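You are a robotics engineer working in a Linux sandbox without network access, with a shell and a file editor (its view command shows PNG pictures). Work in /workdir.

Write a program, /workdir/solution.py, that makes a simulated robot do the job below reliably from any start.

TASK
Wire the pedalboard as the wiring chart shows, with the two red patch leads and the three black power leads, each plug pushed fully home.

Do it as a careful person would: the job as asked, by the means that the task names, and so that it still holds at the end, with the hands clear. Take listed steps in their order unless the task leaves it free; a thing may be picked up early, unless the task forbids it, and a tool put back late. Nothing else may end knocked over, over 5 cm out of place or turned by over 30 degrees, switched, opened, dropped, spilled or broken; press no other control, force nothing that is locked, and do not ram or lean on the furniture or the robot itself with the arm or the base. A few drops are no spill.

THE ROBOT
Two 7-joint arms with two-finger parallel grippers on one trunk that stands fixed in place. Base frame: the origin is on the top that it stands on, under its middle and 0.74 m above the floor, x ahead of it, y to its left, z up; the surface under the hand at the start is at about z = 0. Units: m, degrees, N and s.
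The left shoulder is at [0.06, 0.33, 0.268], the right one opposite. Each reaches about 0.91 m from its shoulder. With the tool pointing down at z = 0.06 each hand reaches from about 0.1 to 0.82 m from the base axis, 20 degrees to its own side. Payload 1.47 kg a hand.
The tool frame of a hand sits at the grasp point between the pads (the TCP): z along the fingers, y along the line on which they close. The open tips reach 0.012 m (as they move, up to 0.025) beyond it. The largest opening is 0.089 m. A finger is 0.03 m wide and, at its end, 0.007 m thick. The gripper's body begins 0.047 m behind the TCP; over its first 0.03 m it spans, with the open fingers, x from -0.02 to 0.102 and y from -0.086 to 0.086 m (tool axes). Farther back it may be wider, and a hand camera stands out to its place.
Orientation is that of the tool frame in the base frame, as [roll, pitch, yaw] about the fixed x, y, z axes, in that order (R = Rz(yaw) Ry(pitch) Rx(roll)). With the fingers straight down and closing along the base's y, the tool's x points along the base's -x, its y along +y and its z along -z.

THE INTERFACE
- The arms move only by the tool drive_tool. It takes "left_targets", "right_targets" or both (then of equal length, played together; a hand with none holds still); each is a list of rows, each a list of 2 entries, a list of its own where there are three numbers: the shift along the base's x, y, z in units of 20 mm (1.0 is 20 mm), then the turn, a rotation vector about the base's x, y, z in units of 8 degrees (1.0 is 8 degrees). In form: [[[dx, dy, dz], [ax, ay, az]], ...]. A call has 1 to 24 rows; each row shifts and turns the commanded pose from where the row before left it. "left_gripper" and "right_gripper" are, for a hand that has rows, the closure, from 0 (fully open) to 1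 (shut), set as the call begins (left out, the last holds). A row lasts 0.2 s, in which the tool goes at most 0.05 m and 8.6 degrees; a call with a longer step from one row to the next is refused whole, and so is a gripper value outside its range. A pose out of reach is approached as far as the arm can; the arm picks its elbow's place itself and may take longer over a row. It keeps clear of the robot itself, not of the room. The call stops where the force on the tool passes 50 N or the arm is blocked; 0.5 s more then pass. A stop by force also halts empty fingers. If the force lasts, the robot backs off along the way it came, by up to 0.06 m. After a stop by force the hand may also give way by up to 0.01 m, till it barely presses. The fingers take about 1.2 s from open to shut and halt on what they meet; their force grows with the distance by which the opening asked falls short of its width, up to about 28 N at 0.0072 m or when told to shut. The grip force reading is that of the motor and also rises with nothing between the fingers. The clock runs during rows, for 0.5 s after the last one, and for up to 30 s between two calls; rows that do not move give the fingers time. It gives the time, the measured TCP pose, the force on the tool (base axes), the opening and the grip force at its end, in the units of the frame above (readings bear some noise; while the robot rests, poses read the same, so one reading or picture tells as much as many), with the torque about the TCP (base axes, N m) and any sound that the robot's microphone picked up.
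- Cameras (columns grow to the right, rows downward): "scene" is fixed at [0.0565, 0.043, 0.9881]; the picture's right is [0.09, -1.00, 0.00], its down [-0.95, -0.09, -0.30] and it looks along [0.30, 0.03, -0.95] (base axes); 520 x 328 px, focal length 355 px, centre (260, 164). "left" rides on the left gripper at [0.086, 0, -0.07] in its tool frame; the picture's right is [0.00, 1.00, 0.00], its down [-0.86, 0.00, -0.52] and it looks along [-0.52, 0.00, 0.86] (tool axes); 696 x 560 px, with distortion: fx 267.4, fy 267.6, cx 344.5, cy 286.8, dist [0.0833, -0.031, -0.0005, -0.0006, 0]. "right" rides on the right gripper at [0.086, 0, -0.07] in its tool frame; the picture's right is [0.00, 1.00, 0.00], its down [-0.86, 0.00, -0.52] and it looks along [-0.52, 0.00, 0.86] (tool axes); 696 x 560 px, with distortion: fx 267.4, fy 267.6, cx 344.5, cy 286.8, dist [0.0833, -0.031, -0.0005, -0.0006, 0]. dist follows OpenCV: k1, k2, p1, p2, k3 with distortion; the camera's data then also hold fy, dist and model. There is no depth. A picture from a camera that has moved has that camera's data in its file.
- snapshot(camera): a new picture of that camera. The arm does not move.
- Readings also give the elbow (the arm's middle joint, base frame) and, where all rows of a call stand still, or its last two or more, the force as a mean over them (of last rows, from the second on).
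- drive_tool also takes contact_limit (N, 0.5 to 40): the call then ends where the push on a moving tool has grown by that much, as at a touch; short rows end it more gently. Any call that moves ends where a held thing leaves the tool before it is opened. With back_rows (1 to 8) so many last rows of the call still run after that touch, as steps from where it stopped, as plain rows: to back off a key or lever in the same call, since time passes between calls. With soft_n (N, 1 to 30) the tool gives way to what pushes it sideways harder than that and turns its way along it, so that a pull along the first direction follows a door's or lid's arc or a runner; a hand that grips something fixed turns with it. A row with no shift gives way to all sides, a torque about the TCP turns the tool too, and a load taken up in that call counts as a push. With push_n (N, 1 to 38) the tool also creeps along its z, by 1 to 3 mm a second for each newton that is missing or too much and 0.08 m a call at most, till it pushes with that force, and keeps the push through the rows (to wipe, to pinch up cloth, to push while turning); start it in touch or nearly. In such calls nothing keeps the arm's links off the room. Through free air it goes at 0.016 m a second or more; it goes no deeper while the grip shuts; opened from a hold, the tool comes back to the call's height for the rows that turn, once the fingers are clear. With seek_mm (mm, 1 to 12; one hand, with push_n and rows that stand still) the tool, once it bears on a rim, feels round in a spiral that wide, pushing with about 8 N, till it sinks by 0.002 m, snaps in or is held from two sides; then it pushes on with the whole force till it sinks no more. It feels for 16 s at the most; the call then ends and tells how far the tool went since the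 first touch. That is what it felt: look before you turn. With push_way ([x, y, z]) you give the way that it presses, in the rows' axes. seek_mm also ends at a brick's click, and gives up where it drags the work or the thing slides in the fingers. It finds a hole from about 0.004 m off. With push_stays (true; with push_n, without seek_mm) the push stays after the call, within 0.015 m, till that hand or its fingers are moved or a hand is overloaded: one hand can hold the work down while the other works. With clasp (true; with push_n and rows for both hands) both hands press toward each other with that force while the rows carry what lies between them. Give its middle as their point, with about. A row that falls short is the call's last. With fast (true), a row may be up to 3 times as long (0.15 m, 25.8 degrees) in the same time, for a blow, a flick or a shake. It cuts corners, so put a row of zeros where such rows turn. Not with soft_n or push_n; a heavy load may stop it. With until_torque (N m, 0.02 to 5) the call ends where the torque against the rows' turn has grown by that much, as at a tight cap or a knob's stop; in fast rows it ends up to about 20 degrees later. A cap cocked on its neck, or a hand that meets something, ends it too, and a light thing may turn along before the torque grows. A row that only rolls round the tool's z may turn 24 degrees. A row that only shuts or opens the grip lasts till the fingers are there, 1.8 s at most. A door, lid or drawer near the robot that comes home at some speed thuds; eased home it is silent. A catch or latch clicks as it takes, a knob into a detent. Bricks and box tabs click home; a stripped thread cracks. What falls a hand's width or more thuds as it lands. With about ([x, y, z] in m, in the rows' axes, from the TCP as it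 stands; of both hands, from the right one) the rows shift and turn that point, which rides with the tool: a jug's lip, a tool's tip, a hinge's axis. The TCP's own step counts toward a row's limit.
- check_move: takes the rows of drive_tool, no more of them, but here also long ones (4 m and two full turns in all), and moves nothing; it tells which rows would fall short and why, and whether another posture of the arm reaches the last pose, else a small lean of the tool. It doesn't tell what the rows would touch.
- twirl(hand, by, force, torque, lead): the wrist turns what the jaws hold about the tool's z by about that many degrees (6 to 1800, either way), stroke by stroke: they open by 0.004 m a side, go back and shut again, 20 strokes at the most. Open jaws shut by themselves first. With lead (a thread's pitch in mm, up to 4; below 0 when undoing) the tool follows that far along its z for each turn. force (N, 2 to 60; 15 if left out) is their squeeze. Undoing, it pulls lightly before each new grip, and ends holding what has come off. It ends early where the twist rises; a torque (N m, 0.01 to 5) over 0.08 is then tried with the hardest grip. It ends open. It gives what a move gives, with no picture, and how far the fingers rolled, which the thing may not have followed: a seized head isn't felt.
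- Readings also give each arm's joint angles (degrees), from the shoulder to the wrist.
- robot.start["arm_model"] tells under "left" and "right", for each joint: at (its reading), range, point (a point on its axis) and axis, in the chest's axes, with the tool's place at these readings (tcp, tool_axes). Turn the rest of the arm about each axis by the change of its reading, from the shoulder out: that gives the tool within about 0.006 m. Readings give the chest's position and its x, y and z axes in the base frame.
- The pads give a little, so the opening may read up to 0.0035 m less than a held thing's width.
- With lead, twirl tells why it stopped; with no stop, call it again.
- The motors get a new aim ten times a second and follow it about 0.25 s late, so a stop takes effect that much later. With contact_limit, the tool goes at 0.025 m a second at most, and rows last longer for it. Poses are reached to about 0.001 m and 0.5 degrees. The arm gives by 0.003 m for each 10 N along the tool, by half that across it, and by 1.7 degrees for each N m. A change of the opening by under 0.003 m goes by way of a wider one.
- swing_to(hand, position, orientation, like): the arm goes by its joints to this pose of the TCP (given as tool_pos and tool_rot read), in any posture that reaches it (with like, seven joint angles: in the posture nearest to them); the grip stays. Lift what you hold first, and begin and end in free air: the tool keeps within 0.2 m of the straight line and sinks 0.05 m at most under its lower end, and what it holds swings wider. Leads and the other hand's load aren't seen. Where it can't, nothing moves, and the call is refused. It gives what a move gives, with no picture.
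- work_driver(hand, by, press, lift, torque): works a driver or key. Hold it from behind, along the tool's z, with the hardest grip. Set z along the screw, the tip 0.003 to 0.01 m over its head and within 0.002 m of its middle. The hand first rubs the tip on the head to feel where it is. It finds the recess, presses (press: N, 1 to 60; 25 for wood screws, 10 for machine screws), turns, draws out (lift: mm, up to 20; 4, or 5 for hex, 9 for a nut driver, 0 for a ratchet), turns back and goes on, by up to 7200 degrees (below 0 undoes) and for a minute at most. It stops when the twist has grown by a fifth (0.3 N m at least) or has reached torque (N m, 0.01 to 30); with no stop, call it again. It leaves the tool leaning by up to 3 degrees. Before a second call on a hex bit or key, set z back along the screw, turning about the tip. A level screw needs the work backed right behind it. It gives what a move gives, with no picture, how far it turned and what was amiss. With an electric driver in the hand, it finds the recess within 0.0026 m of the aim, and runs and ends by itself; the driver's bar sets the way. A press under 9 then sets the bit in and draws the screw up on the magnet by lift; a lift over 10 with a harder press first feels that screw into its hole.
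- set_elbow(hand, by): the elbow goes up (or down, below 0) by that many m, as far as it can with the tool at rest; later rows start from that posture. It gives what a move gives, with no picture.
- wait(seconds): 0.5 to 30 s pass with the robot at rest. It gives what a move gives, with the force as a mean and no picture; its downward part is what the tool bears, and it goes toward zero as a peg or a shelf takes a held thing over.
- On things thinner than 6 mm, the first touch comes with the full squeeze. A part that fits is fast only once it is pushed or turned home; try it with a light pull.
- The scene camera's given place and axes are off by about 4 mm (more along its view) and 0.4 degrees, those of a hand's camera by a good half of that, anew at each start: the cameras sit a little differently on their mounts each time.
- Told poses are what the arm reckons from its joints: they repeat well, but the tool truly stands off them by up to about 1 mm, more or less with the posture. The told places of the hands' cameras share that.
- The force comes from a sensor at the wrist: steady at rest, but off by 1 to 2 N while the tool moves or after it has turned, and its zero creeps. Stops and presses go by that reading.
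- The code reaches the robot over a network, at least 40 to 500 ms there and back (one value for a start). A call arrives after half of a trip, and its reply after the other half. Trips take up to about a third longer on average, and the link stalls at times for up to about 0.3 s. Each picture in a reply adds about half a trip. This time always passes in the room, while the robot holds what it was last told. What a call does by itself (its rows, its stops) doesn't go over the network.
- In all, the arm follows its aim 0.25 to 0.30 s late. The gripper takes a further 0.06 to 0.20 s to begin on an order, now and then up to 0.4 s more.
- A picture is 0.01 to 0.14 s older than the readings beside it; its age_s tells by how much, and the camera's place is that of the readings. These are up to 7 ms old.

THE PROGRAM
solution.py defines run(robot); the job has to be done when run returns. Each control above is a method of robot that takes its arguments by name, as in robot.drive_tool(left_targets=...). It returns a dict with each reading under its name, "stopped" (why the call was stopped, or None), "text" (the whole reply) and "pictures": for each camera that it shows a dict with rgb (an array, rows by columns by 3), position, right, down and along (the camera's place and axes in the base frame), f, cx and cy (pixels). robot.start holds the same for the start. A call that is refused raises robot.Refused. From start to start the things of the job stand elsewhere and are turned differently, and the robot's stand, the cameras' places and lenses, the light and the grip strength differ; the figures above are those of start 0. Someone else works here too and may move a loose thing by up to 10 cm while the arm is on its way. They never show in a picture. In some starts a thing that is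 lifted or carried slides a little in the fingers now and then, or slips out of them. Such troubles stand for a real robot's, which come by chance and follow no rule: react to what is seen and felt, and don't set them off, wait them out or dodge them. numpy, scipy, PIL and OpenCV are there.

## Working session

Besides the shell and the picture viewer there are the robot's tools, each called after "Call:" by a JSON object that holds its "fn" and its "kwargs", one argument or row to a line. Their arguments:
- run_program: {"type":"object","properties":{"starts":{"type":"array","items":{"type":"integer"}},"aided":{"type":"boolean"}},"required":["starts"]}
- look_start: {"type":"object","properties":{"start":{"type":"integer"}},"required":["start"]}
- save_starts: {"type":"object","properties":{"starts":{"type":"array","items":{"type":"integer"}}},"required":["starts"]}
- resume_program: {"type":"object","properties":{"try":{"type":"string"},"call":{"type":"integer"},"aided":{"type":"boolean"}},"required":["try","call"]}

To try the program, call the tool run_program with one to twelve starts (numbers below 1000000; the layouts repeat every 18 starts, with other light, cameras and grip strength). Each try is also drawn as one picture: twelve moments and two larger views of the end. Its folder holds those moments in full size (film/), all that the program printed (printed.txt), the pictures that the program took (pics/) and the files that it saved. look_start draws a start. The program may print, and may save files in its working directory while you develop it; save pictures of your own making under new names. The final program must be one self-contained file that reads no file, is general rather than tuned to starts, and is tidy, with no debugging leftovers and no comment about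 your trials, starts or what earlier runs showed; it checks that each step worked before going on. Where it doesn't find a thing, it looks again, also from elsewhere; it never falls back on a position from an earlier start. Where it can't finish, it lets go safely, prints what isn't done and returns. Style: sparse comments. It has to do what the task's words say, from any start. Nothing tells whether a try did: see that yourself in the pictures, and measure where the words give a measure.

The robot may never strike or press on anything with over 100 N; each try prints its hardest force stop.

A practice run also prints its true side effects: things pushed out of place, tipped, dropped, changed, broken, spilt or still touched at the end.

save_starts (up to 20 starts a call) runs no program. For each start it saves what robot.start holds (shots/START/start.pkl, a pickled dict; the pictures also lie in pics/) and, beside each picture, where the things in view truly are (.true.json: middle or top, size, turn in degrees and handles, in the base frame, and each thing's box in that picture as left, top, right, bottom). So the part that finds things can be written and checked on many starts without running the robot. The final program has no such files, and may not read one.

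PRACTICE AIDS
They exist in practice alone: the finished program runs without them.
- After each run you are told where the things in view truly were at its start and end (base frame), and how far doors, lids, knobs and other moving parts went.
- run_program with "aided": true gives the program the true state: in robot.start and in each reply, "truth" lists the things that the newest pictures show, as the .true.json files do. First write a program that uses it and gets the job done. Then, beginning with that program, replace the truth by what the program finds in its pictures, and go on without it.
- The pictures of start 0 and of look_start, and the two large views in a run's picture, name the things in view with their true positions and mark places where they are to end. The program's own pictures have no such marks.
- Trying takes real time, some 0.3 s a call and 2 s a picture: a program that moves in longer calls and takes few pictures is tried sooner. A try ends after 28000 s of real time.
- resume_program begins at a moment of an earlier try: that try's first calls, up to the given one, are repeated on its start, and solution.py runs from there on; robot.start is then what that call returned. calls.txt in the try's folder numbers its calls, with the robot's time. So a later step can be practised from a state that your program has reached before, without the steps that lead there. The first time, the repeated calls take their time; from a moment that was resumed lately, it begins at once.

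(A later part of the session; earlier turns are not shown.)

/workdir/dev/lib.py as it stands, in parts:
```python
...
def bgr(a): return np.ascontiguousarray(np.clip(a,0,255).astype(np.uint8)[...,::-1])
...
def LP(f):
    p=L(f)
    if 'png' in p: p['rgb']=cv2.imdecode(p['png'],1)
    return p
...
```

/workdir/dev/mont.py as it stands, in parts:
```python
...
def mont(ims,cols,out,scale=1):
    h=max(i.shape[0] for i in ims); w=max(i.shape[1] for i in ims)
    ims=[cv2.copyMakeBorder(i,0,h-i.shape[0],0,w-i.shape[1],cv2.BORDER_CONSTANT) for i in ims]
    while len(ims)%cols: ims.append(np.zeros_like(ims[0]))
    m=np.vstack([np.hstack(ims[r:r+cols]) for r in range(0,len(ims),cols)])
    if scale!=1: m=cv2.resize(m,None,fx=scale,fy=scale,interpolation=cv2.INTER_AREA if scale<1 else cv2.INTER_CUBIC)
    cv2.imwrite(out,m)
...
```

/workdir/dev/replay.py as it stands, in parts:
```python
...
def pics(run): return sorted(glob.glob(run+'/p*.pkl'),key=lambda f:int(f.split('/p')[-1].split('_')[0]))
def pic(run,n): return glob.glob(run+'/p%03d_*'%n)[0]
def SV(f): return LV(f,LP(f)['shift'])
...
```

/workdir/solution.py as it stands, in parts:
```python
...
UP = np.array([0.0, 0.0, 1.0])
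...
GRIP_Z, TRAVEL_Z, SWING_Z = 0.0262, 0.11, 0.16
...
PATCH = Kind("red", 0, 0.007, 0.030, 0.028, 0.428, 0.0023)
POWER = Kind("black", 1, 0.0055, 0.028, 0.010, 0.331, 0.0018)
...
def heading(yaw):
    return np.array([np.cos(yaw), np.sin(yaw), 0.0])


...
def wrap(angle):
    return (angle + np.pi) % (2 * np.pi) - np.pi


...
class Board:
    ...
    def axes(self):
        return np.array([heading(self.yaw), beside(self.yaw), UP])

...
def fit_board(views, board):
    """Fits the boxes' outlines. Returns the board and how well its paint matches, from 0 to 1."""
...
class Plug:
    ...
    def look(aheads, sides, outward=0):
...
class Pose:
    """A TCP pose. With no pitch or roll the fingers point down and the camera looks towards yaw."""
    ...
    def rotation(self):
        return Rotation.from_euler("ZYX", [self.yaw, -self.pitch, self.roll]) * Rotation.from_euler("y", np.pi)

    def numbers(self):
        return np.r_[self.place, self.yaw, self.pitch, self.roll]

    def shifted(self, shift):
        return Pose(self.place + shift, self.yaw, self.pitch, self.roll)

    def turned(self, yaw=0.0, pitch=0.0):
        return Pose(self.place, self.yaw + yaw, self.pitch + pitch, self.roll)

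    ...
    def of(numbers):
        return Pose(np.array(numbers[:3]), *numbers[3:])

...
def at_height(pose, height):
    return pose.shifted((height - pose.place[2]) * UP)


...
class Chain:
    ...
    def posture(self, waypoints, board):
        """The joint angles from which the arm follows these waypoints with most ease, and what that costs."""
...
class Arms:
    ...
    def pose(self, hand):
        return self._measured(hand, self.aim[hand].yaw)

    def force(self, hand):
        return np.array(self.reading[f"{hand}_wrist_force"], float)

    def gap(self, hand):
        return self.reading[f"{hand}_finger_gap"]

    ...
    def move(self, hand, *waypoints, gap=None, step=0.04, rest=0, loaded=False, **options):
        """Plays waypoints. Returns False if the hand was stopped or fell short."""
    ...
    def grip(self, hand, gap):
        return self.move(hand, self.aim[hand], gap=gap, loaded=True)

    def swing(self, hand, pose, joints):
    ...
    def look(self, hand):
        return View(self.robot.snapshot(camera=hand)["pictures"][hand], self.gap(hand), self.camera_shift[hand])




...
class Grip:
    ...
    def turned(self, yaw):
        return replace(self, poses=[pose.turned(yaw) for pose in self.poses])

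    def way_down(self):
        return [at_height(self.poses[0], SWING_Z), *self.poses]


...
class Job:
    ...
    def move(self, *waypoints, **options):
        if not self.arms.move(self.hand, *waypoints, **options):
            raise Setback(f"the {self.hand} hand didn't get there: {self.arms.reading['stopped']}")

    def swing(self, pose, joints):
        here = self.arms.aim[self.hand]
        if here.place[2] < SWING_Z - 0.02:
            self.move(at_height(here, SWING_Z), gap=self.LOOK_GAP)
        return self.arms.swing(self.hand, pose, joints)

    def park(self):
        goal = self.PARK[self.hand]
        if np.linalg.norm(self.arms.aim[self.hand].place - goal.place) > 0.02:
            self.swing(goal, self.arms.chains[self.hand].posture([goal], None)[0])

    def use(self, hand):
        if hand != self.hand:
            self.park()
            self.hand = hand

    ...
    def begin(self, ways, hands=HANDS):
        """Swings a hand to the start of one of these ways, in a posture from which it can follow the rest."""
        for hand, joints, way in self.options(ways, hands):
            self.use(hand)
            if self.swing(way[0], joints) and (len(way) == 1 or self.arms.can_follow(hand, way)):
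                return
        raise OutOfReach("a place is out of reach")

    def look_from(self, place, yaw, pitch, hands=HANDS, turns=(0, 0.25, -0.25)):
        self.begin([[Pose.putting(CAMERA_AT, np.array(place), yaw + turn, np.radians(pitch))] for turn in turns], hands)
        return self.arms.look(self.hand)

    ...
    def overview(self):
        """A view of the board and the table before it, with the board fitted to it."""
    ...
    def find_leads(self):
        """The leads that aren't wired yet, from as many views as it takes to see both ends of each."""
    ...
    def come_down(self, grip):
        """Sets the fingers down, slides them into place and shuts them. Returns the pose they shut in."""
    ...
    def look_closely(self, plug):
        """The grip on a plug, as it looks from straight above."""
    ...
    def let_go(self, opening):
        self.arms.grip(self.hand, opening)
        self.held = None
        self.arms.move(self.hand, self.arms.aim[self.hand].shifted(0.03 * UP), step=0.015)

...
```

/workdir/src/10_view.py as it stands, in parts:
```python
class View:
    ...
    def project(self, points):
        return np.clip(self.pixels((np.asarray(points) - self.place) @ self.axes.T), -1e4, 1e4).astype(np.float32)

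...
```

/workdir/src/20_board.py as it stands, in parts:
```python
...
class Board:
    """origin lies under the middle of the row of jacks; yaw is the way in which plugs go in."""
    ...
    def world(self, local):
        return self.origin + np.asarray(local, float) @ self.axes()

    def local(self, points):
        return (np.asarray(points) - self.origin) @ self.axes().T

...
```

View /workdir/v/a.png

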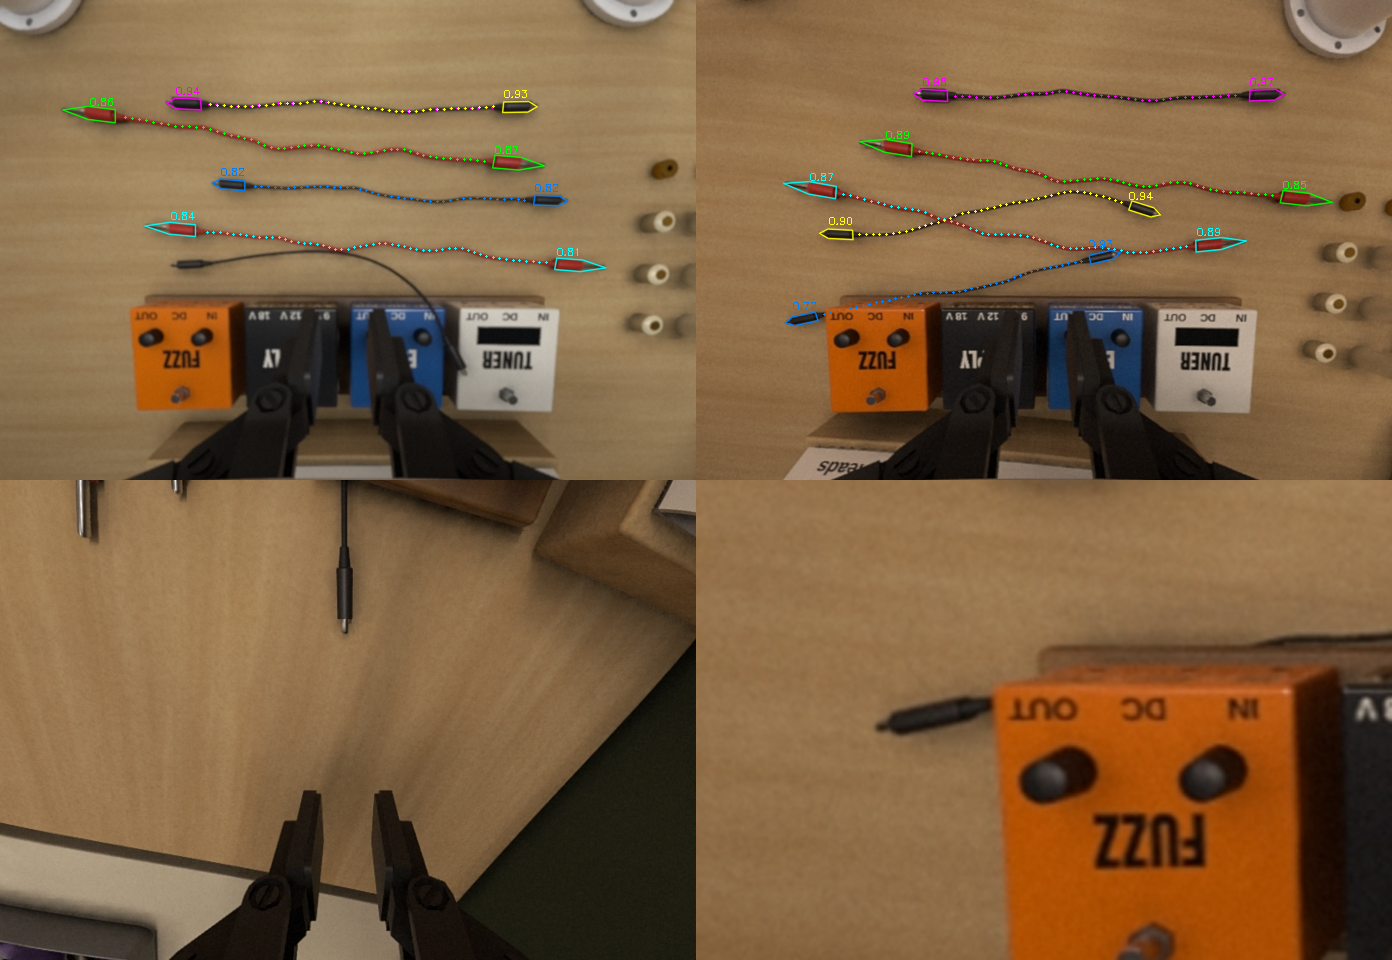

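```bash
cd /workdir && cat > /tmp/a.py <<'E'
exec(open('/workdir/dev/replay.py').read())
r='runs/012_start37'
fs=pics(r)
print([os.path.basename(f)[1:-4] for f in fs[:22]])
ims=[]
f=[f for f in fs if 'set_camera' in f]
for g in (f[3],f[-1]):
    v=SV(g); B=Board(*v.p['board']); u=v.project(B.world([0,-0.2,0.02])).astype(int)
    ims.append(cv2.resize(bgr(v.rgb*1.3)[u[1]-60:u[1]+60,u[0]-100:u[0]+74],None,fx=4,fy=4,interpolation=cv2.INTER_CUBIC))
ov=[f for f in fs if 'overview' in f]
ims.append(bgr(SV(ov[1]).rgb)[:480])
ims.append(bgr(SV([f for f in fs if 'find_leads' in f][1]).rgb)[:480])
mont(ims,2,'v/a.png')
for g in ov[:2]:
    p=LP(g); B=Board(*p['board']); print([(t['name'][:5],np.round(B.local(t['centre'])*1000).tolist()) for t in p['truth'] if 'power' in t['name'] or 'board' in t['name']])
print([t for t in p['truth'] if 'board' in t['name']])
E
python /tmp/a.py; grep -E '^\s+\[(3[6-9]|4[01])\]' runs/012_start37/log.txt | sed 's/J\[[^]]*\] //' | cut -c1-170
```

```text
['005_find_board', '007_read_links', '009_set_camera', '011_set_camera', '014_set_camera', '017_set_camera', '020_set_camera', '022_set_camera', '025_set_camera', '028_set_camera', '030_overview', '033_look_closely', '045_overview', '047_find_board', '049_overview', '051_find_leads', '053_find_leads', '055_overview', '057_find_leads', '059_find_leads', '061_draw_out', '071_overview']
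[('black', [-16.0, -110.0, 2.0]), ('power', [-56.0, 73.0, 5.0]), ('power', [22.0, -292.0, 5.0]), ('black', [-111.0, -61.0, 2.0]), ('power', [-115.0, 121.0, 5.0]), ('power', [-82.0, -244.0, 5.0]), ('black', [-240.0, 62.0, 2.0]), ('power', [-238.0, 250.0, 5.0]), ('power', [-240.0, -124.0, 5.0]), ('pedal', [56.0, -0.0, 40.0])]
[('black', [-51.0, -140.0, 16.0]), ('power', [-43.0, 21.0, 6.0]), ('power', [-26.0, -164.0, 72.0]), ('black', [-110.0, -60.0, 2.0]), ('power', [-114.0, 121.0, 5.0]), ('power', [-81.0, -244.0, 5.0]), ('black', [-239.0, 63.0, 2.0]), ('power', [-237.0, 250.0, 5.0]), ('power', [-239.0, -123.0, 5.0]), ('pedal', [29.0, 10.0, 40.0])]
[{'name': 'pedalboard', 'centre': [0.459, 0.046, 0.04], 'size': [0.48, 0.128, 0.078], 'yaw': -92.0, 'tilt': 0, 'foot_top_z': [0.0, 0.081]}]
   [36] 43.8s come_down r [482.2, -250.8, 46.3] [180.0, 0.1, 108.8] F[0.3, 0.7, 0.6] g22.0 
   [37] 45.3s come_down r [481.3, -250.8, 28.7] [-179.6, -0.3, 109.3] F[-0.1, -0.2, 0.1] g22.0 
   [38] 46.2s come_down r [480.5, -250.7, 25.7] [-179.9, 0.0, 108.9] F[-0.4, 0.2, -0.3] g22.0 
   [39] 47.4s come_down r [480.6, -250.7, 26.2] [-179.9, -0.1, 109.0] F[0.2, 0.1, 0.0] g10.8 
   [40] 50.1s pick_up r [406.7, -234.5, 111.1] [179.9, 0.1, 108.9] F[1.8, 0.1, -6.4] g10.8 
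   [41] 52.5s sight_jack r [415.6, -81.9, 130.3] [179.8, 7.2, 164.7] F[-0.6, 0.2, -0.5] g0.0 heard: thud | stopped in row 10 (right hand): the held thing left the tool; t
```

View /workdir/v/a.png

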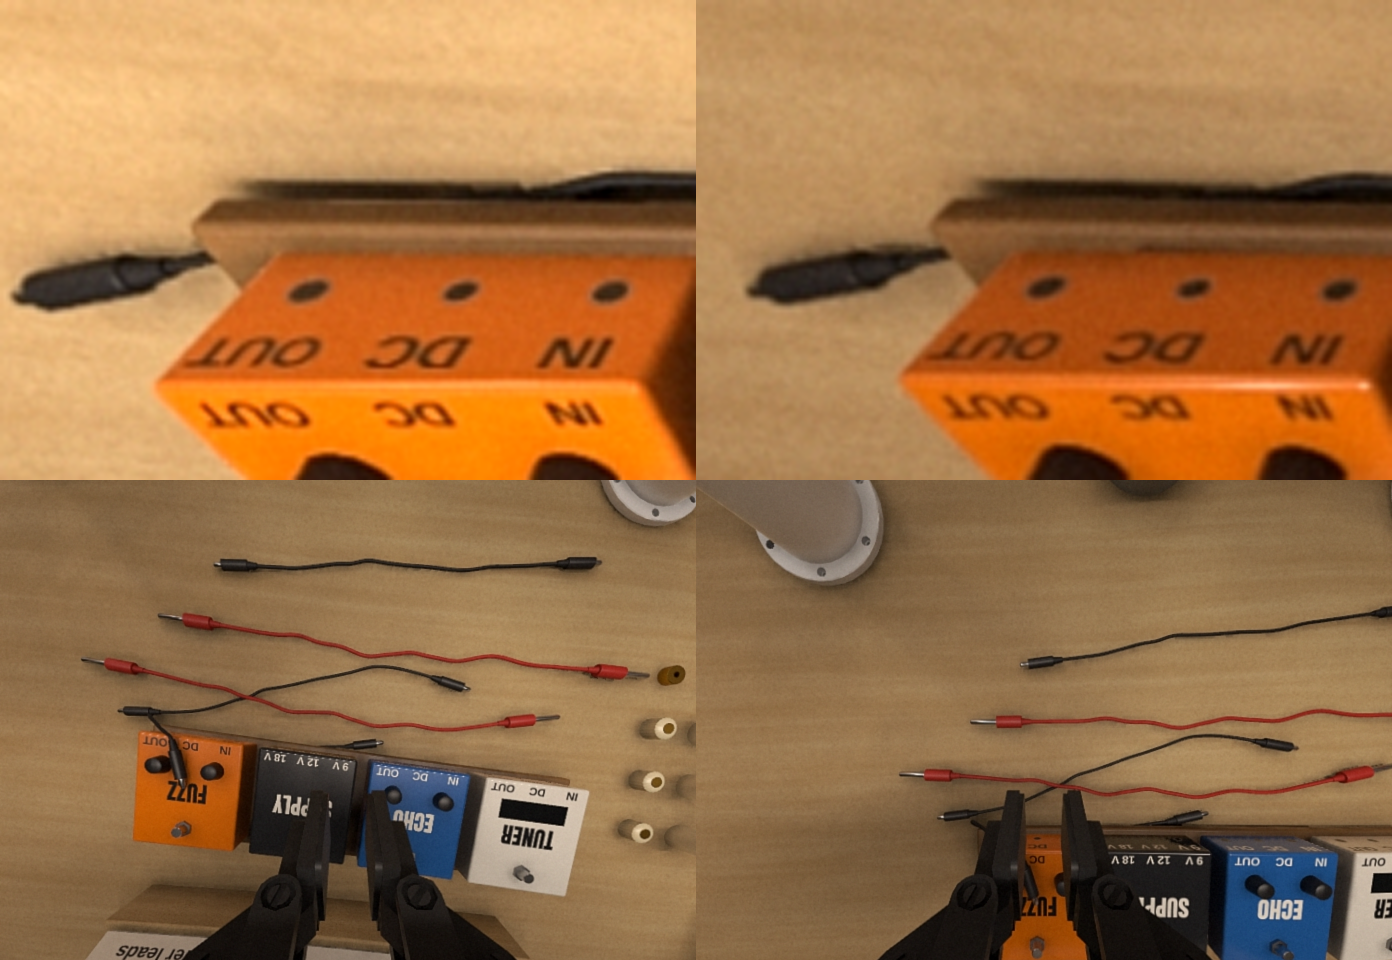

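```bash
cd /workdir && grep fingers runs/012_start37/log.txt runs/012_start47/log.txt; grep -B4 -A3 -m1 REFUSED runs/012_start42/log.txt | cut -c1-330; cat > dev/exp.py <<'E'
def run(robot):
    job=Job(robot); A=job.arms; job.hand='right' if A.aim['right'].place[2]<A.aim['left'].place[2] else 'left'
    job.board=Board(np.array(BO),BY)
    v=job.overview(); B=job.board
    start=Pose(B.world([-0.025,-0.205,0.048+0.025]),B.yaw)
    job.begin([[at_height(start,SWING_Z),start,start.shifted(0.06*heading(B.yaw))]]); h=job.hand
    job.move(start,gap=0.012); A.look(h)
    z=A.force(h)
    for k in range(16):
        A.move(h,A.aim[h].shifted(0.003*heading(B.yaw)),loaded=True)
        f=(A.force(h)-z)@B.axes().T; print(k,np.round(B.local(A.pose(h).place)*1000,1),f.round(1),A.sounds); A.sounds=''
        if -f[0]>12: break
    job.move(start); job.board=B; v=job.look_from(B.world([-0.055,0,0.34]),B.yaw,-25)
    b,m=fit_board([v],B); b,m=fit_board([v],b); print(B.local(b.origin),np.degrees(b.yaw-B.yaw),m)
    job.look_from(B.world([-0.17,0,0.23]),B.yaw,15)
E
python - <<'E'
exec(open('/workdir/dev/replay.py').read())
p=LP(pic('runs/012_start37',30)); open('dev/exp.py','a').write('BO=%r;BY=%r\n'%(p['board'][0].tolist(),float(p['board'][1])))
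E
cat src/*.py dev/exp.py dev/wrap.py > solution.py; sed -n 26,33p runs/012_start37/calls.txt | cut -c1-100
```

```text
runs/012_start37/log.txt:fingers right [[0.0, 1.8], [-2.4, 1.8]] [0.29 0.39]
runs/012_start37/log.txt:fingers left [[-1.8, 1.6], [-1.2, 1.6]] [0.32 0.23]
runs/012_start47/log.txt:fingers right [[2.0, 0.4], [1.6, 0.4]] [0.27 0.34]
runs/012_start47/log.txt:fingers left [[1.2, -1.2], [0.4, -1.2]] [0.41 0.3 ]
   [15] 18.0s set_camera r [321.6, -14.4, 159.5] [179.9, -20.0, -179.1] J[45,5,-1,122,14,69,-145] F[-0.2, -0.3, -0.6] g22.3 
   [16] 19.5s set_camera~ r [370.4, -13.2, 184.5] [-179.7, 14.9, -179.1] J[47,-8,3,136,-16,43,-120] F[0.1, -0.1, 0.1] g22.3 
   [17] snapshot right set_camera
camera right [-2.5  2.3  1.8] [0, 1, 2, 3, 4, 5, 6, 7, 8, 9, 10, 11]
REFUSED right [ 0.23 -0.31  0.52 -0.5   0.    0.  ] [   7.  -42.    0.  100.    0.  122. -145.] it found no way there; nothing moved
REFUSED left [ 0.28  0.03  0.14  0.   -0.35  0.  ] [  46.   -1.    1.  132.   16.   64. -142.] it found no way there; nothing moved
REFUSED left [ 0.28  0.04  0.14  0.25 -0.35  0.  ] [  44.   -6.   -0.  138.   20.   60. -133.] it found no way there; nothing moved
REFUSED left [ 0.28  0.01  0.14 -0.25 -0.35  0.  ] [  49.    3.    1.  127.   12.   67. -151.] it found no way there; nothing moved
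26 27.5 s drive_tool
27 29.0 s swing_to
28 29.1 s snapshot
29 31.4 s swing_to
30 31.5 s snapshot
31 38.3 s swing_to
32 40.6 s swing_to
33 40.7 s snapshot
```

Call:
{"fn": "resume_program", "kwargs": {
  "try": "012_start37",
  "call": 29
}}

```text
start 37: the program crashed; ended at 44 s after 16 calls; force stops 0; side effects: none; picture: runs/015_start37/film.png
truly, at the start (base frame, m): red patch lead middle [0.349, -0.003, 0.004]; patch plug middle [0.341, 0.237, 0.007], turned 11.0 degrees; patch plug middle [0.325, -0.244, 0.007], turned 176.0 degrees; red patch lead middle [0.275, 0.081, 0.003]; patch plug middle [0.281, 0.323, 0.007], turned 12.0 degrees; patch plug middle [0.268, -0.161, 0.007], turned 159.0 degrees; black power lead middle [0.427, -0.077, 0.002]; power plug middle [0.369, 0.101, 0.005], turned 18.0 degrees; power plug middle [0.482, -0.255, 0.005], turned -162.0 degrees; black power lead middle [0.327, -0.037, 0.002]; power plug middle [0.306, 0.143, 0.005], turned 166.0 degrees; power plug middle [0.374, -0.217, 0.005], turned 5.0 degrees; black power lead middle [0.187, 0.073, 0.002]; power plug middle [0.171, 0.26, 0.005], turned -175.0 degrees; power plug middle [0.205, -0.112, 0.005], turned 6.0 degrees; cream control knob middle [0.398, 0.378, 0.01], turned -90.0 degrees
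truly, at the end (base frame, m): red patch lead middle [0.349, -0.003, 0.004]; patch plug middle [0.341, 0.237, 0.007], turned 11.0 degrees; patch plug middle [0.325, -0.244, 0.007], turned 176.0 degrees; red patch lead middle [0.275, 0.081, 0.003]; patch plug middle [0.281, 0.323, 0.007], turned 12.0 degrees; patch plug middle [0.268, -0.161, 0.007], turned 159.0 degrees; black power lead middle [0.427, -0.078, 0.002]; power plug middle [0.369, 0.101, 0.006], turned 18.0 degrees; power plug middle [0.482, -0.256, 0.006], turned -166.0 degrees; black power lead middle [0.327, -0.037, 0.002]; power plug middle [0.306, 0.143, 0.005], turned 166.0 degrees; power plug middle [0.374, -0.217, 0.005], turned 5.0 degrees; black power lead middle [0.187, 0.073, 0.002]; power plug middle [0.205, -0.112, 0.005], turned 6.0 degrees; pedalboard middle [0.49, 0.038, 0.04], turned -84.0 degrees; wiring chart middle [0.661, 0.02, 0.191], turned -90.0 degrees
0 [ -22.2 -204.8   73. ] [ 0.1 -0.2 -0.1] 
1 [ -18.2 -204.7   72.9] [-0.1 -0.1 -0.2] 
2 [ -15.6 -204.9   72.8] [-0.  -0.2 -0.3] 
3 [ -14.8 -204.8   73. ] [-2.8 -0.   0.6] 
4 [ -13.2 -205.7   73.1] [-5.1  0.3  1.4] 
5 [ -12.9 -206.    73. ] [-8.4  2.   2.6] 
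6 [ -12.5 -205.9   72.9] [-12.    2.8   3.5] 
7 [  -9.1 -206.8   73.2] [-11.1   0.7   2.5] 
8 [  -8.6 -207.1   73.1] [-15.4   2.8   4.4] 
Traceback (most recent call last):
  File "solution.py", line 1584, in run
    try: _run(_Log(robot))
         ~~~~^^^^^^^^^^^^^
  File "solution.py", line 1540, in run
    job.move(start); job.board=B; v=job.look_from(B.world([-0.055,0,0.34]),B.yaw,-25)
    ~~~~~~~~^^^^^^^
  File "solution.py", line 1092, in move
    raise Setback(f"the {self.hand} hand didn't get there: {self.arms.reading['stopped']}")
<run_path>.Setback: the left hand didn't get there: None
```

```bash
cd /workdir && sed -i 's/if -f\[0\]>12: break/if -f[0]>30: break/; s/range(16)/range(19)/; s/    job.move(start); job.board=B;/    A.move(h,start,loaded=True); job.board=B;/' dev/exp.py && cat src/*.py dev/exp.py dev/wrap.py > solution.py
```

```text
(no output)
```

Call:
{"fn": "resume_program", "kwargs": {
  "try": "012_start37",
  "call": 29
}}

```text
start 37: the program ran to its end; ended at 57 s after 28 calls; force stops 0; side effects: none; picture: runs/016_start37/film.png
truly, at the start (base frame, m): red patch lead middle [0.349, -0.003, 0.004]; patch plug middle [0.341, 0.237, 0.007], turned 11.0 degrees; patch plug middle [0.325, -0.244, 0.007], turned 176.0 degrees; red patch lead middle [0.275, 0.081, 0.003]; patch plug middle [0.281, 0.323, 0.007], turned 12.0 degrees; patch plug middle [0.268, -0.161, 0.007], turned 159.0 degrees; black power lead middle [0.427, -0.077, 0.002]; power plug middle [0.369, 0.101, 0.005], turned 18.0 degrees; power plug middle [0.482, -0.255, 0.005], turned -162.0 degrees; black power lead middle [0.327, -0.037, 0.002]; power plug middle [0.306, 0.143, 0.005], turned 166.0 degrees; power plug middle [0.374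, -0.217, 0.005], turned 5.0 degrees; black power lead middle [0.187, 0.073, 0.002]; power plug middle [0.171, 0.26, 0.005], turned -175.0 degrees; power plug middle [0.205, -0.112, 0.005], turned 6.0 degrees; cream control knob middle [0.398, 0.378, 0.01], turned -90.0 degrees
truly, at the end (base frame, m): red patch lead middle [0.349, -0.003, 0.004]; patch plug middle [0.341, 0.237, 0.007], turned 11.0 degrees; patch plug middle [0.325, -0.244, 0.007], turned 176.0 degrees; red patch lead middle [0.275, 0.081, 0.003]; patch plug middle [0.281, 0.323, 0.007], turned 12.0 degrees; patch plug middle [0.268, -0.161, 0.007], turned 159.0 degrees; black power lead middle [0.431, -0.08, 0.002]; power plug middle [0.371, 0.097, 0.006], turned 18.0 degrees; power plug middle [0.484, -0.259, 0.006], turned -173.0 degrees; black power lead middle [0.327, -0.037, 0.002]; power plug middle [0.306, 0.143, 0.005], turned 166.0 degrees; power plug middle [0.374, -0.217, 0.005], turned 5.0 degrees; black power lead middle [0.187, 0.073, 0.002]; power plug middle [0.205, -0.112, 0.005], turned 6.0 degrees; pedalboard middle [0.495, 0.038, 0.04], turned -83.0 degrees; wiring chart middle [0.661, 0.02, 0.191], turned -90.0 degrees
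0 [ -21.4 -205.3   73.1] [0.  0.1 0.1] 
1 [ -19.1 -205.6   72.5] [ 0.1  0.2 -0.2] 
2 [ -15.2 -205.1   72.6] [ 0.1 -0.  -0.1] 
3 [ -14.8 -205.8   72.8] [-2.8  0.2  0.7] 
4 [ -13.2 -206.5   73. ] [-5.2  0.7  1.6] 
5 [ -12.8 -206.9   72.9] [-8.6  2.4  2.6] 
6 [ -12.4 -206.8   72.8] [-12.3   3.2   3.8] 
7 [  -8.7 -207.7   73.1] [-10.5   1.4   2.7] 
8 [  -8.3 -207.7   73.1] [-14.    1.9   3.6] 
9 [  -8.2 -207.9   72.8] [-17.4   3.9   5.1] 
10 [  -1.4 -209.2   72.8] [-12.2  -0.3   2.5] 
11 [  -1.3 -209.5   72.8] [-16.4   1.3   4. ] 
12 [  -1.1 -209.7   72.8] [-20.2   2.6   5.1] 
13 [  -1.  -209.9   73.1] [-25.4   5.4   7. ] 
14 [  -1.  -210.2   73.1] [-29.1   7.4   8.8] 
15 [  -0.9 -210.3   73.1] [-32.9   8.7  10.1] 
[ 0.00710332 -0.00217417  0.        ] 1.4241765182478476 0.7730702410687458
```

```bash
cd /workdir && cat > /tmp/a.py <<'E'
exec(open('/workdir/dev/replay.py').read())
r=sorted(glob.glob('runs/*_start37'))[-1]; fs=pics(r)
ims=[]
for g in (fs[0],fs[-2]):
    ims.append(cv2.resize(bgr(SV(g).rgb)[220:460,40:388],None,fx=2,fy=2,interpolation=cv2.INTER_CUBIC))
mont(ims,2,'v/a.png')
E
python /tmp/a.py
```

```text
(no output)
```

View /workdir/v/a.png

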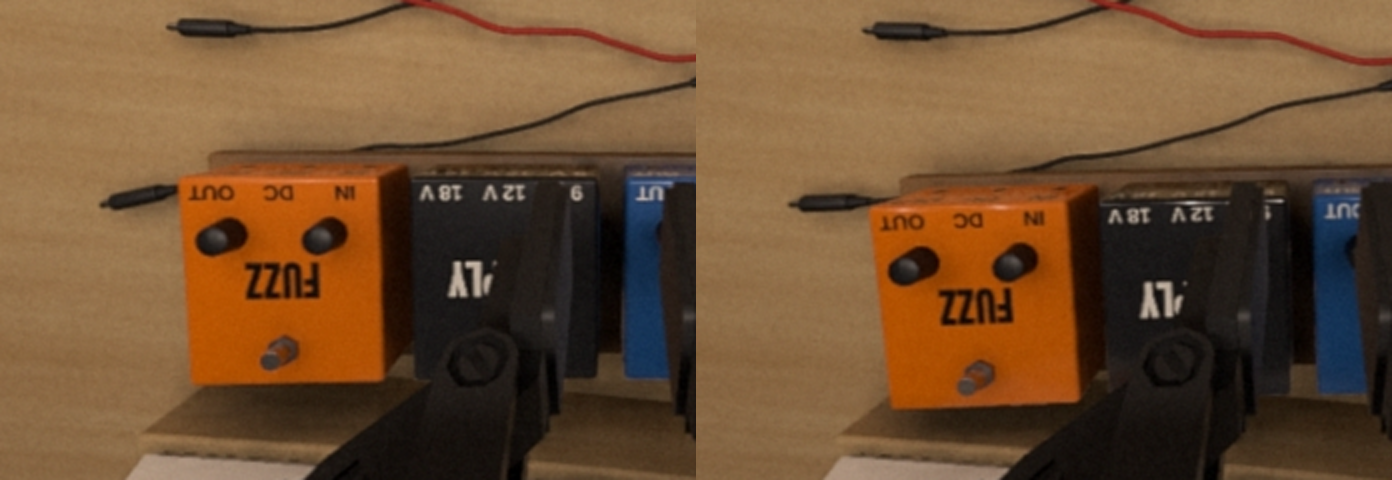

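```bash
cd /workdir && tail -1 dev/exp.py > /tmp/bo && cat > dev/exp.py <<'E'
def run(robot):
    job=Job(robot); A=job.arms; job.hand='right' if A.aim['right'].place[2]<A.aim['left'].place[2] else 'left'
    A.camera_shift['left'][:]=[-.0015,.0016,-.0006]; A.camera_shift['right'][:]=[-.0012,.0018,.0094]
    job.board=Board(np.array(BO),BY); job.links=[(POWER,1,6),(POWER,4,8),(POWER,7,10),(PATCH,2,9),(PATCH,3,11)]
    job.views=[job.overview()]; B=job.board
    job.find_leads()
    plug=max((e for l in job.leads for e in l.ends),key=lambda e:B.local(e.middle)[0])
    job.use('right'); grip=job.look_closely(plug)
    job.begin([grip.turned(t).way_down() for t in (0,np.pi,-np.pi)],['right']); h='right'
    pose=job.come_down(grip); z=A.force(h)
    way=heading(B.yaw-np.pi/2-ANG)
    A.move(h,A.aim[h].shifted(0.003*UP),loaded=True)
    for k in range(30):
        turn=np.clip(wrap(2*(B.yaw-np.pi/2-ANG-A.aim[h].yaw))/2,-0.1,0.1)
        A.move(h,A.aim[h].shifted(0.005*way).turned(turn),loaded=True)
        f=(A.force(h)-z)@B.axes().T; print(k,np.round(B.local(A.pose(h).place)*1000).astype(int),f.round(1),round(A.gap(h)*1000,1),A.sounds); A.sounds=''
        if np.linalg.norm(f)>32 or A.gap(h)<0.003: break
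    job.let_go(0.022); v=job.look_from(B.world([-0.055,0,0.34]),B.yaw,-25)
    b,m=fit_board([v],B); b,m=fit_board([v],b); print(B.local(b.origin),np.degrees(b.yaw-B.yaw),m)
ANG=0.35
E
cat /tmp/bo >> dev/exp.py; cat src/*.py dev/exp.py dev/wrap.py > solution.py
cat > /tmp/a.py <<'E'
exec(open('/workdir/dev/replay.py').read())
r=sorted(glob.glob('runs/*_start37'))[-1]; fs=pics(r)
ims=[]
for g in (fs[0],fs[-1]):
    ims.append(cv2.resize(bgr(SV(g).rgb)[200:440,0:400],None,fx=1.6,fy=1.6,interpolation=cv2.INTER_CUBIC))
mont(ims,2,'v/a.png')
E
```

```text
(no output)
```

Call:
{"fn": "resume_program", "kwargs": {
  "try": "012_start37",
  "call": 29
}}

```text
start 37: the program ran to its end; ended at 82 s after 47 calls; force stops 0; side effects: none; picture: runs/017_start37/film.png
truly, at the start (base frame, m): red patch lead middle [0.349, -0.003, 0.004]; patch plug middle [0.341, 0.237, 0.007], turned 11.0 degrees; patch plug middle [0.325, -0.244, 0.007], turned 176.0 degrees; red patch lead middle [0.275, 0.081, 0.003]; patch plug middle [0.281, 0.323, 0.007], turned 12.0 degrees; patch plug middle [0.268, -0.161, 0.007], turned 159.0 degrees; black power lead middle [0.427, -0.077, 0.002]; power plug middle [0.369, 0.101, 0.005], turned 18.0 degrees; power plug middle [0.482, -0.255, 0.005], turned -162.0 degrees; black power lead middle [0.327, -0.037, 0.002]; power plug middle [0.306, 0.143, 0.005], turned 166.0 degrees; power plug middle [0.374, -0.217, 0.005], turned 5.0 degrees; black power lead middle [0.187, 0.073, 0.002]; power plug middle [0.171, 0.26, 0.005], turned -175.0 degrees; power plug middle [0.205, -0.112, 0.005], turned 6.0 degrees; cream control knob middle [0.398, 0.378, 0.01], turned -90.0 degrees
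truly, at the end (base frame, m): red patch lead middle [0.349, -0.003, 0.004]; patch plug middle [0.341, 0.237, 0.007], turned 11.0 degrees; patch plug middle [0.325, -0.244, 0.007], turned 176.0 degrees; red patch lead middle [0.275, 0.081, 0.003]; patch plug middle [0.281, 0.323, 0.007], turned 12.0 degrees; patch plug middle [0.268, -0.161, 0.007], turned 159.0 degrees; black power lead middle [0.429, -0.2, 0.002]; power plug middle [0.395, -0.017, 0.005], turned 10.0 degrees; power plug middle [0.441, -0.384, 0.006], turned 169.0 degrees; black power lead middle [0.327, -0.037, 0.002]; power plug middle [0.306, 0.143, 0.005], turned 166.0 degrees; power plug middle [0.374, -0.217, 0.005], turned 5.0 degrees; black power lead middle [0.187, 0.073, 0.002]; power plug middle [0.171, 0.26, 0.005], turned -175.0 degrees; power plug middle [0.205, -0.112, 0.005], turned 6.0 degrees; pedalboard middle [0.474, -0.081, 0.04], turned -83.0 degrees
0 [  19 -288   28] [-0.7  4.9 -0.9] 10.8 
1 [  17 -290   29] [-1.5  9.9 -1.6] 10.8 
2 [  15 -292   28] [-2.2 14.1 -1.8] 10.8 
3 [  13 -294   28] [-2.2 18.7 -2.4] 10.8 
4 [  12 -297   27] [-1.8 19.4 -2.3] 10.8 
5 [  11 -307   28] [-0.5 12.7 -2.1] 10.8 
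6 [  10 -309   28] [ 0.3 17.7 -2.9] 10.8 
7 [   8 -313   28] [ 0.8 18.  -2.8] 10.8 
8 [   7 -318   28] [ 1.8 18.2 -3.2] 10.8 
9 [   5 -323   29] [ 2.1 17.8 -2.6] 10.8 
10 [   4 -327   29] [ 1.9 18.2 -2.1] 10.8 
11 [   2 -334   29] [ 2.1 14.9 -2.3] 10.8 
12 [   1 -337   28] [ 2.8 18.5 -2.8] 10.8 
13 [  -1 -341   29] [ 3.1 18.5 -2.7] 10.8 
14 [  -3 -347   28] [ 3.  16.7 -2.4] 10.8 
15 [  -4 -351   29] [ 3.4 18.1 -2.8] 10.8 
16 [  -6 -356   28] [ 3.3 18.8 -3. ] 10.8 
17 [  -8 -362   29] [ 2.9 15.4 -2.1] 10.8 
18 [  -9 -365   29] [ 3.3 17.9 -2.6] 10.8 
19 [ -11 -369   29] [ 3.7 18.4 -2.5] 10.8 
20 [ -13 -376   28] [ 2.9 15.2 -2.5] 10.8 
21 [ -15 -379   29] [ 4.1 18.  -2.7] 10.8 
22 [ -17 -386   29] [ 3.2 14.7 -2.1] 10.8 
23 [ -18 -389   28] [ 3.8 17.9 -2.4] 10.8 
24 [ -20 -393   29] [ 4.3 18.4 -2.6] 10.8 
25 [ -21 -398   29] [ 4.1 17.6 -2.9] 10.8 
26 [ -24 -404   29] [ 3.6 14.8 -2. ] 10.8 
27 [ -25 -407   28] [ 4.  17.8 -2.3] 10.8 
28 [ -27 -412   28] [ 4.3 18.1 -2.4] 10.8 
29 [ -29 -417   29] [ 4.1 17.5 -2.4] 10.8 
[-0.01677775  0.00922913  0.        ] 6.422891428060503 0.023327211538950603
```

```bash
cd /workdir && python /tmp/a.py
```

```text
(no output)
```

View /workdir/v/a.png

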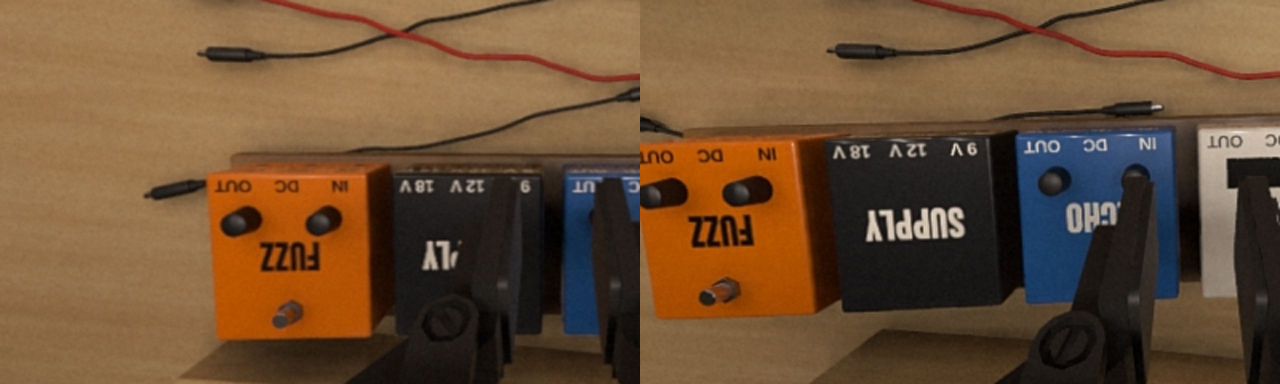

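```bash
cd /workdir && cat > dev/exp.py <<'E'
def run(robot):
    job=Job(robot); A=job.arms; job.hand='right' if A.aim['right'].place[2]<A.aim['left'].place[2] else 'left'
    A.camera_shift['left'][:]=[-.0015,.0016,-.0006]; A.camera_shift['right'][:]=[-.0012,.0018,.0094]
    job.board=Board(np.array(BO),BY); job.links=[(POWER,1,6),(POWER,4,8),(POWER,7,10),(PATCH,2,9),(PATCH,3,11)]
    job.views=[job.overview()]; B=job.board
    job.find_leads()
    plug=max((e for l in job.leads for e in l.ends),key=lambda e:B.local(e.middle)[0])
    job.use('right'); grip=job.look_closely(plug)
    job.begin([grip.turned(t).way_down() for t in (0,2*np.pi,-2*np.pi)],['right']); h='right'
    pose=job.come_down(grip); z=A.force(h)
    job.hand='left'
    brace=Pose(B.world([-0.02,-0.09,0.075]),B.yaw)
    job.begin([[at_height(brace,SWING_Z),brace]],['left']); job.move(brace,gap=0.012)
    A.move('left',brace,rest=8,push_n=10,push_way=heading(B.yaw).tolist(),push_stays=True,loaded=True)
    print(A.reading['text'][-300:],B.local(A.pose('left').place),A.force('left'))
    job.hand='right'
    way=heading(B.yaw-np.pi/2-ANG)
    A.move(h,A.aim[h].shifted(0.008*UP),loaded=True)
    for k in range(24):
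        turn=np.clip(wrap(B.yaw-np.pi/2-ANG-A.aim[h].yaw),-0.12,0.12)
        A.move(h,A.aim[h].shifted(0.005*way).turned(turn),loaded=True)
        f=(A.force(h)-z)@B.axes().T; print(k,np.round(B.local(A.pose(h).place)*1000).astype(int),f.round(0),round(A.gap(h)*1000,1),np.round(B.local(A.pose('left').place)*1000).astype(int)[:2],A.force('left').round()[:2],A.sounds); A.sounds=''
        if np.linalg.norm(f)>32 or A.gap(h)<0.003: break
    job.let_go(0.022); job.park(); job.hand='left'; A.move('left',brace.shifted(-0.01*heading(B.yaw)),loaded=True); v=job.look_from(B.world([-0.055,0,0.34]),B.yaw,-25)
    b,m=fit_board([v],B); b,m=fit_board([v],b); print(B.local(b.origin),np.degrees(b.yaw-B.yaw),m)
ANG=1.05
E
cat /tmp/bo >> dev/exp.py; cat src/*.py dev/exp.py dev/wrap.py > solution.py
```

```text
(no output)
```

Call:
{"fn": "resume_program", "kwargs": {
  "try": "012_start37",
  "call": 29
}}

```text
start 37: the program ran to its end; ended at 86 s after 48 calls; force stops 0; side effects: none; picture: runs/018_start37/film.png
truly, at the start (base frame, m): red patch lead middle [0.349, -0.003, 0.004]; patch plug middle [0.341, 0.237, 0.007], turned 11.0 degrees; patch plug middle [0.325, -0.244, 0.007], turned 176.0 degrees; red patch lead middle [0.275, 0.081, 0.003]; patch plug middle [0.281, 0.323, 0.007], turned 12.0 degrees; patch plug middle [0.268, -0.161, 0.007], turned 159.0 degrees; black power lead middle [0.427, -0.077, 0.002]; power plug middle [0.369, 0.101, 0.005], turned 18.0 degrees; power plug middle [0.482, -0.255, 0.005], turned -162.0 degrees; black power lead middle [0.327, -0.037, 0.002]; power plug middle [0.306, 0.143, 0.005], turned 166.0 degrees; power plug middle [0.374, -0.217, 0.005], turned 5.0 degrees; black power lead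 middle [0.187, 0.073, 0.002]; power plug middle [0.171, 0.26, 0.005], turned -175.0 degrees; power plug middle [0.205, -0.112, 0.005], turned 6.0 degrees; cream control knob middle [0.398, 0.378, 0.01], turned -90.0 degrees
truly, at the end (base frame, m): red patch lead middle [0.349, -0.003, 0.004]; patch plug middle [0.341, 0.237, 0.007], turned 11.0 degrees; patch plug middle [0.325, -0.244, 0.007], turned 176.0 degrees; red patch lead middle [0.275, 0.081, 0.003]; patch plug middle [0.281, 0.323, 0.007], turned 12.0 degrees; patch plug middle [0.268, -0.161, 0.007], turned 159.0 degrees; black power lead middle [0.428, -0.152, 0.003]; power plug middle [0.421, 0.033, 0.006], turned -172.0 degrees; power plug middle [0.38, -0.324, 0.006], turned -50.0 degrees; black power lead middle [0.327, -0.037, 0.002]; power plug middle [0.306, 0.143, 0.005], turned 166.0 degrees; power plug middle [0.374, -0.217, 0.005], turned 5.0 degrees; black power lead middle [0.187, 0.073, 0.002]; power plug middle [0.171, 0.26, 0.005], turned -175.0 degrees; power plug middle [0.205, -0.112, 0.005], turned 6.0 degrees; pedalboard middle [0.495, 0.031, 0.039], turned -83.0 degrees
08
right_grip_force: 28.0
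right_joint angles: [10.4, 14.3, 0.3, 137.6, -0.1, 28.2, -97.2]
right_elbow: [0.181, -0.307, 0.539]
left joints allow a turn about the tool's z of: [80.0, -340.0]
chest position: [0.0001, -0.0001, 0.268]
chest axes: [[1.0, 0.0, 0.0001], [0.0, 1.0, 0.0], [-0.0001, 0.0, 1.0]] [-0.01436301 -0.09044118  0.075     ] [-10.6   0.5   4.1]
0 [  17 -288   34] [-0.  3. -1.] 10.8 [-14 -90] [-10.   0.] 
1 [  13 -289   34] [-1.  5. -2.] 10.8 [-14 -91] [-10.   0.] 
2 [   9 -290   34] [-0.  8. -3.] 10.8 [-14 -91] [-9. -0.] 
3 [   4 -291   34] [ 0. 11. -3.] 10.8 [-13 -91] [-8. -1.] 
4 [   1 -292   34] [ 1. 14. -3.] 10.8 [-12 -91] [-8. -1.] 
5 [  -3 -293   34] [ 3. 16. -4.] 10.8 [-11 -92] [-8. -2.] 
6 [  -7 -296   34] [ 3. 15. -3.] 10.8 [ -8 -92] [-7. -3.] 
7 [ -11 -298   35] [ 3. 17. -4.] 10.8 [ -6 -92] [-7. -3.] 
8 [ -15 -299   35] [ 5. 21. -4.] 10.8 [ -6 -92] [-10.  -2.] 
9 [ -19 -301   35] [ 4. 18. -3.] 10.8 [ -7 -93] [-9. -3.] 
10 [ -23 -304   35] [ 5. 21. -4.] 10.8 [ -7 -93] [-9. -4.] 
11 [ -27 -306   35] [ 7. 22. -3.] 11.2 [ -7 -92] [-10.  -3.] 
12 [ -30 -308   35] [ 7. 23. -4.] 11.2 [ -7 -93] [-10.  -4.] 
13 [ -34 -311   36] [ 8. 21. -4.] 11.2 [ -7 -93] [-9. -4.] 
14 [ -38 -314   36] [ 9. 23. -4.] 11.2 [ -7 -93] [-10.  -4.] 
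15 [ -42 -317   36] [ 9. 20. -3.] 11.2 [ -7 -93] [-9. -4.] 
16 [ -52 -329   35] [ 0. -0.  0.] 10.8 [ -8 -92] [-10.  -5.] 
17 [ -57 -332   35] [0. 0. 0.] 10.8 [ -8 -92] [-10.  -5.] 
18 [ -61 -335   35] [0. 0. 0.] 10.8 [ -8 -92] [-10.  -5.] 
19 [ -65 -337   34] [ 0. -0. -0.] 10.8 [ -8 -92] [-10.  -5.] 
20 [ -69 -340   35] [ 0. -0.  0.] 10.8 [ -8 -92] [-10.  -5.] 
21 [ -74 -342   34] [0. 0. 0.] 10.8 [ -8 -92] [-10.  -5.] 
22 [ -78 -344   34] [ 0. -0.  0.] 10.8 [ -8 -92] [-10.  -5.] 
23 [ -82 -346   34] [ 0. -0. -0.] 10.8 [ -8 -92] [-10.  -5.] 
[ 0.00546377 -0.01181905  0.        ] 1.6001119697490445 0.7727901594979423
```

```bash
cd /workdir && python /tmp/a.py
```

```text
(no output)
```

View /workdir/v/a.png

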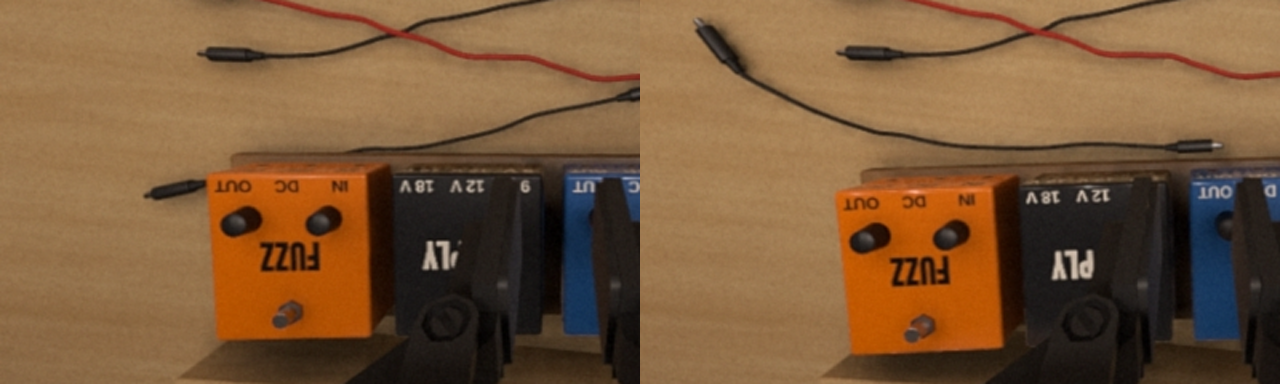

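```bash
cd /workdir && cp dev/exp.py dev/exp_pin.py && cat > dev/exp.py <<'E'
def run(robot):
    job=Job(robot); A=job.arms; job.hand=h='right'
    print(robot.start['left_tool_pos'],robot.start['left_joint angles'],robot.start['right_joint angles'])
    goal=job.PARK[h]; J=A.chains[h].posture([goal],None)[0]; here=A.aim[h]; J0=np.radians(robot.start['right_joint angles'])
    def back(): print('  back',A.swing(h,here,J0))
    for k in range(3):
        ok=A.swing(h,goal,J); print('same',ok)
        if ok: back()
    try: A.reading=robot.swing_to(hand=h,position=goal.place.tolist(),orientation=goal.rotation().as_euler('xyz',degrees=True).tolist()); print('no like ok',A.reading['right_joint angles']); back()
    except robot.Refused as e: print('no like',e)
    for share in (0.15,0.3,0.5):
        mid=Pose.of(here.numbers()*(1-share)+share*goal.numbers())
        print('drive',share,A.move(h,mid)); ok=A.swing(h,goal,J); print('then',ok); back()
    print('rows',A.move(h,goal),A.reading['right_joint angles'])
E
cat src/*.py dev/exp.py dev/wrap.py > solution.py
```

```text
(no output)
```

Call:
{"fn": "resume_program", "kwargs": {
  "try": "012_start42",
  "call": 17
}}

```text
start 42: the program ran to its end; ended at 52 s after 17 calls; force stops 0; side effects: none; picture: runs/019_start42/film.png
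truly, at the start (base frame, m): red patch lead middle [0.38, -0.109, 0.003]; patch plug middle [0.328, 0.127, 0.007], turned 23.0 degrees; patch plug middle [0.432, -0.345, 0.007], turned -176.0 degrees; red patch lead middle [0.285, 0.057, 0.003]; patch plug middle [0.294, 0.299, 0.007], turned 8.0 degrees; patch plug middle [0.274, -0.185, 0.007], turned 163.0 degrees; black power lead middle [0.399, 0.02, 0.003]; power plug middle [0.395, 0.206, 0.005], turned 0.0 degrees; power plug middle [0.386, -0.165, 0.006], turned -168.0 degrees; black power lead middle [0.374, 0.097, 0.003]; power plug middle [0.337, 0.28, 0.005], turned -171.0 degrees; power plug middle [0.423, -0.083, 0.006], turned 9.0 degrees; black power lead middle [0.221, -0.043, 0.002]; power plug middle [0.208, 0.143, 0.005], turned -176.0 degrees; power plug middle [0.237, -0.229, 0.005], turned 5.0 degrees; wiring chart middle [0.664, 0.011, 0.191], turned -89.0 degrees
truly, at the end (base frame, m): red patch lead middle [0.38, -0.109, 0.003]; patch plug middle [0.328, 0.127, 0.007], turned 23.0 degrees; patch plug middle [0.432, -0.345, 0.007], turned -176.0 degrees; red patch lead middle [0.285, 0.057, 0.003]; patch plug middle [0.294, 0.299, 0.007], turned 8.0 degrees; patch plug middle [0.274, -0.185, 0.007], turned 163.0 degrees; black power lead middle [0.399, 0.02, 0.003]; power plug middle [0.395, 0.206, 0.005], turned 0.0 degrees; power plug middle [0.386, -0.165, 0.006], turned -168.0 degrees; black power lead middle [0.374, 0.097, 0.003]; power plug middle [0.337, 0.28, 0.005], turned -171.0 degrees; power plug middle [0.423, -0.083, 0.006], turned 9.0 degrees; black power lead middle [0.221, -0.043, 0.002]; power plug middle [0.208, 0.143, 0.005], turned -176.0 degrees; power plug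 middle [0.237, -0.229, 0.005], turned 5.0 degrees
[0.23, 0.31, 0.52] [8.7, -41.8, -0.7, 100.2, -0.6, 121.6, -143.5] [46.8, -8.1, 3.0, 136.4, -16.2, 43.0, -120.1]
same False
same True
  back True
same True
  back False
no like ok [11.2, -41.9, -1.5, 100.2, -1.4, 121.6, -141.9]
  back True
drive 0.15 True
then True
  back True
drive 0.3 True
then True
  back True
drive 0.5 True
then True
  back True
rows True [37.1, -43.8, -10.2, 99.8, -8.1, 123.0, -126.4]
```

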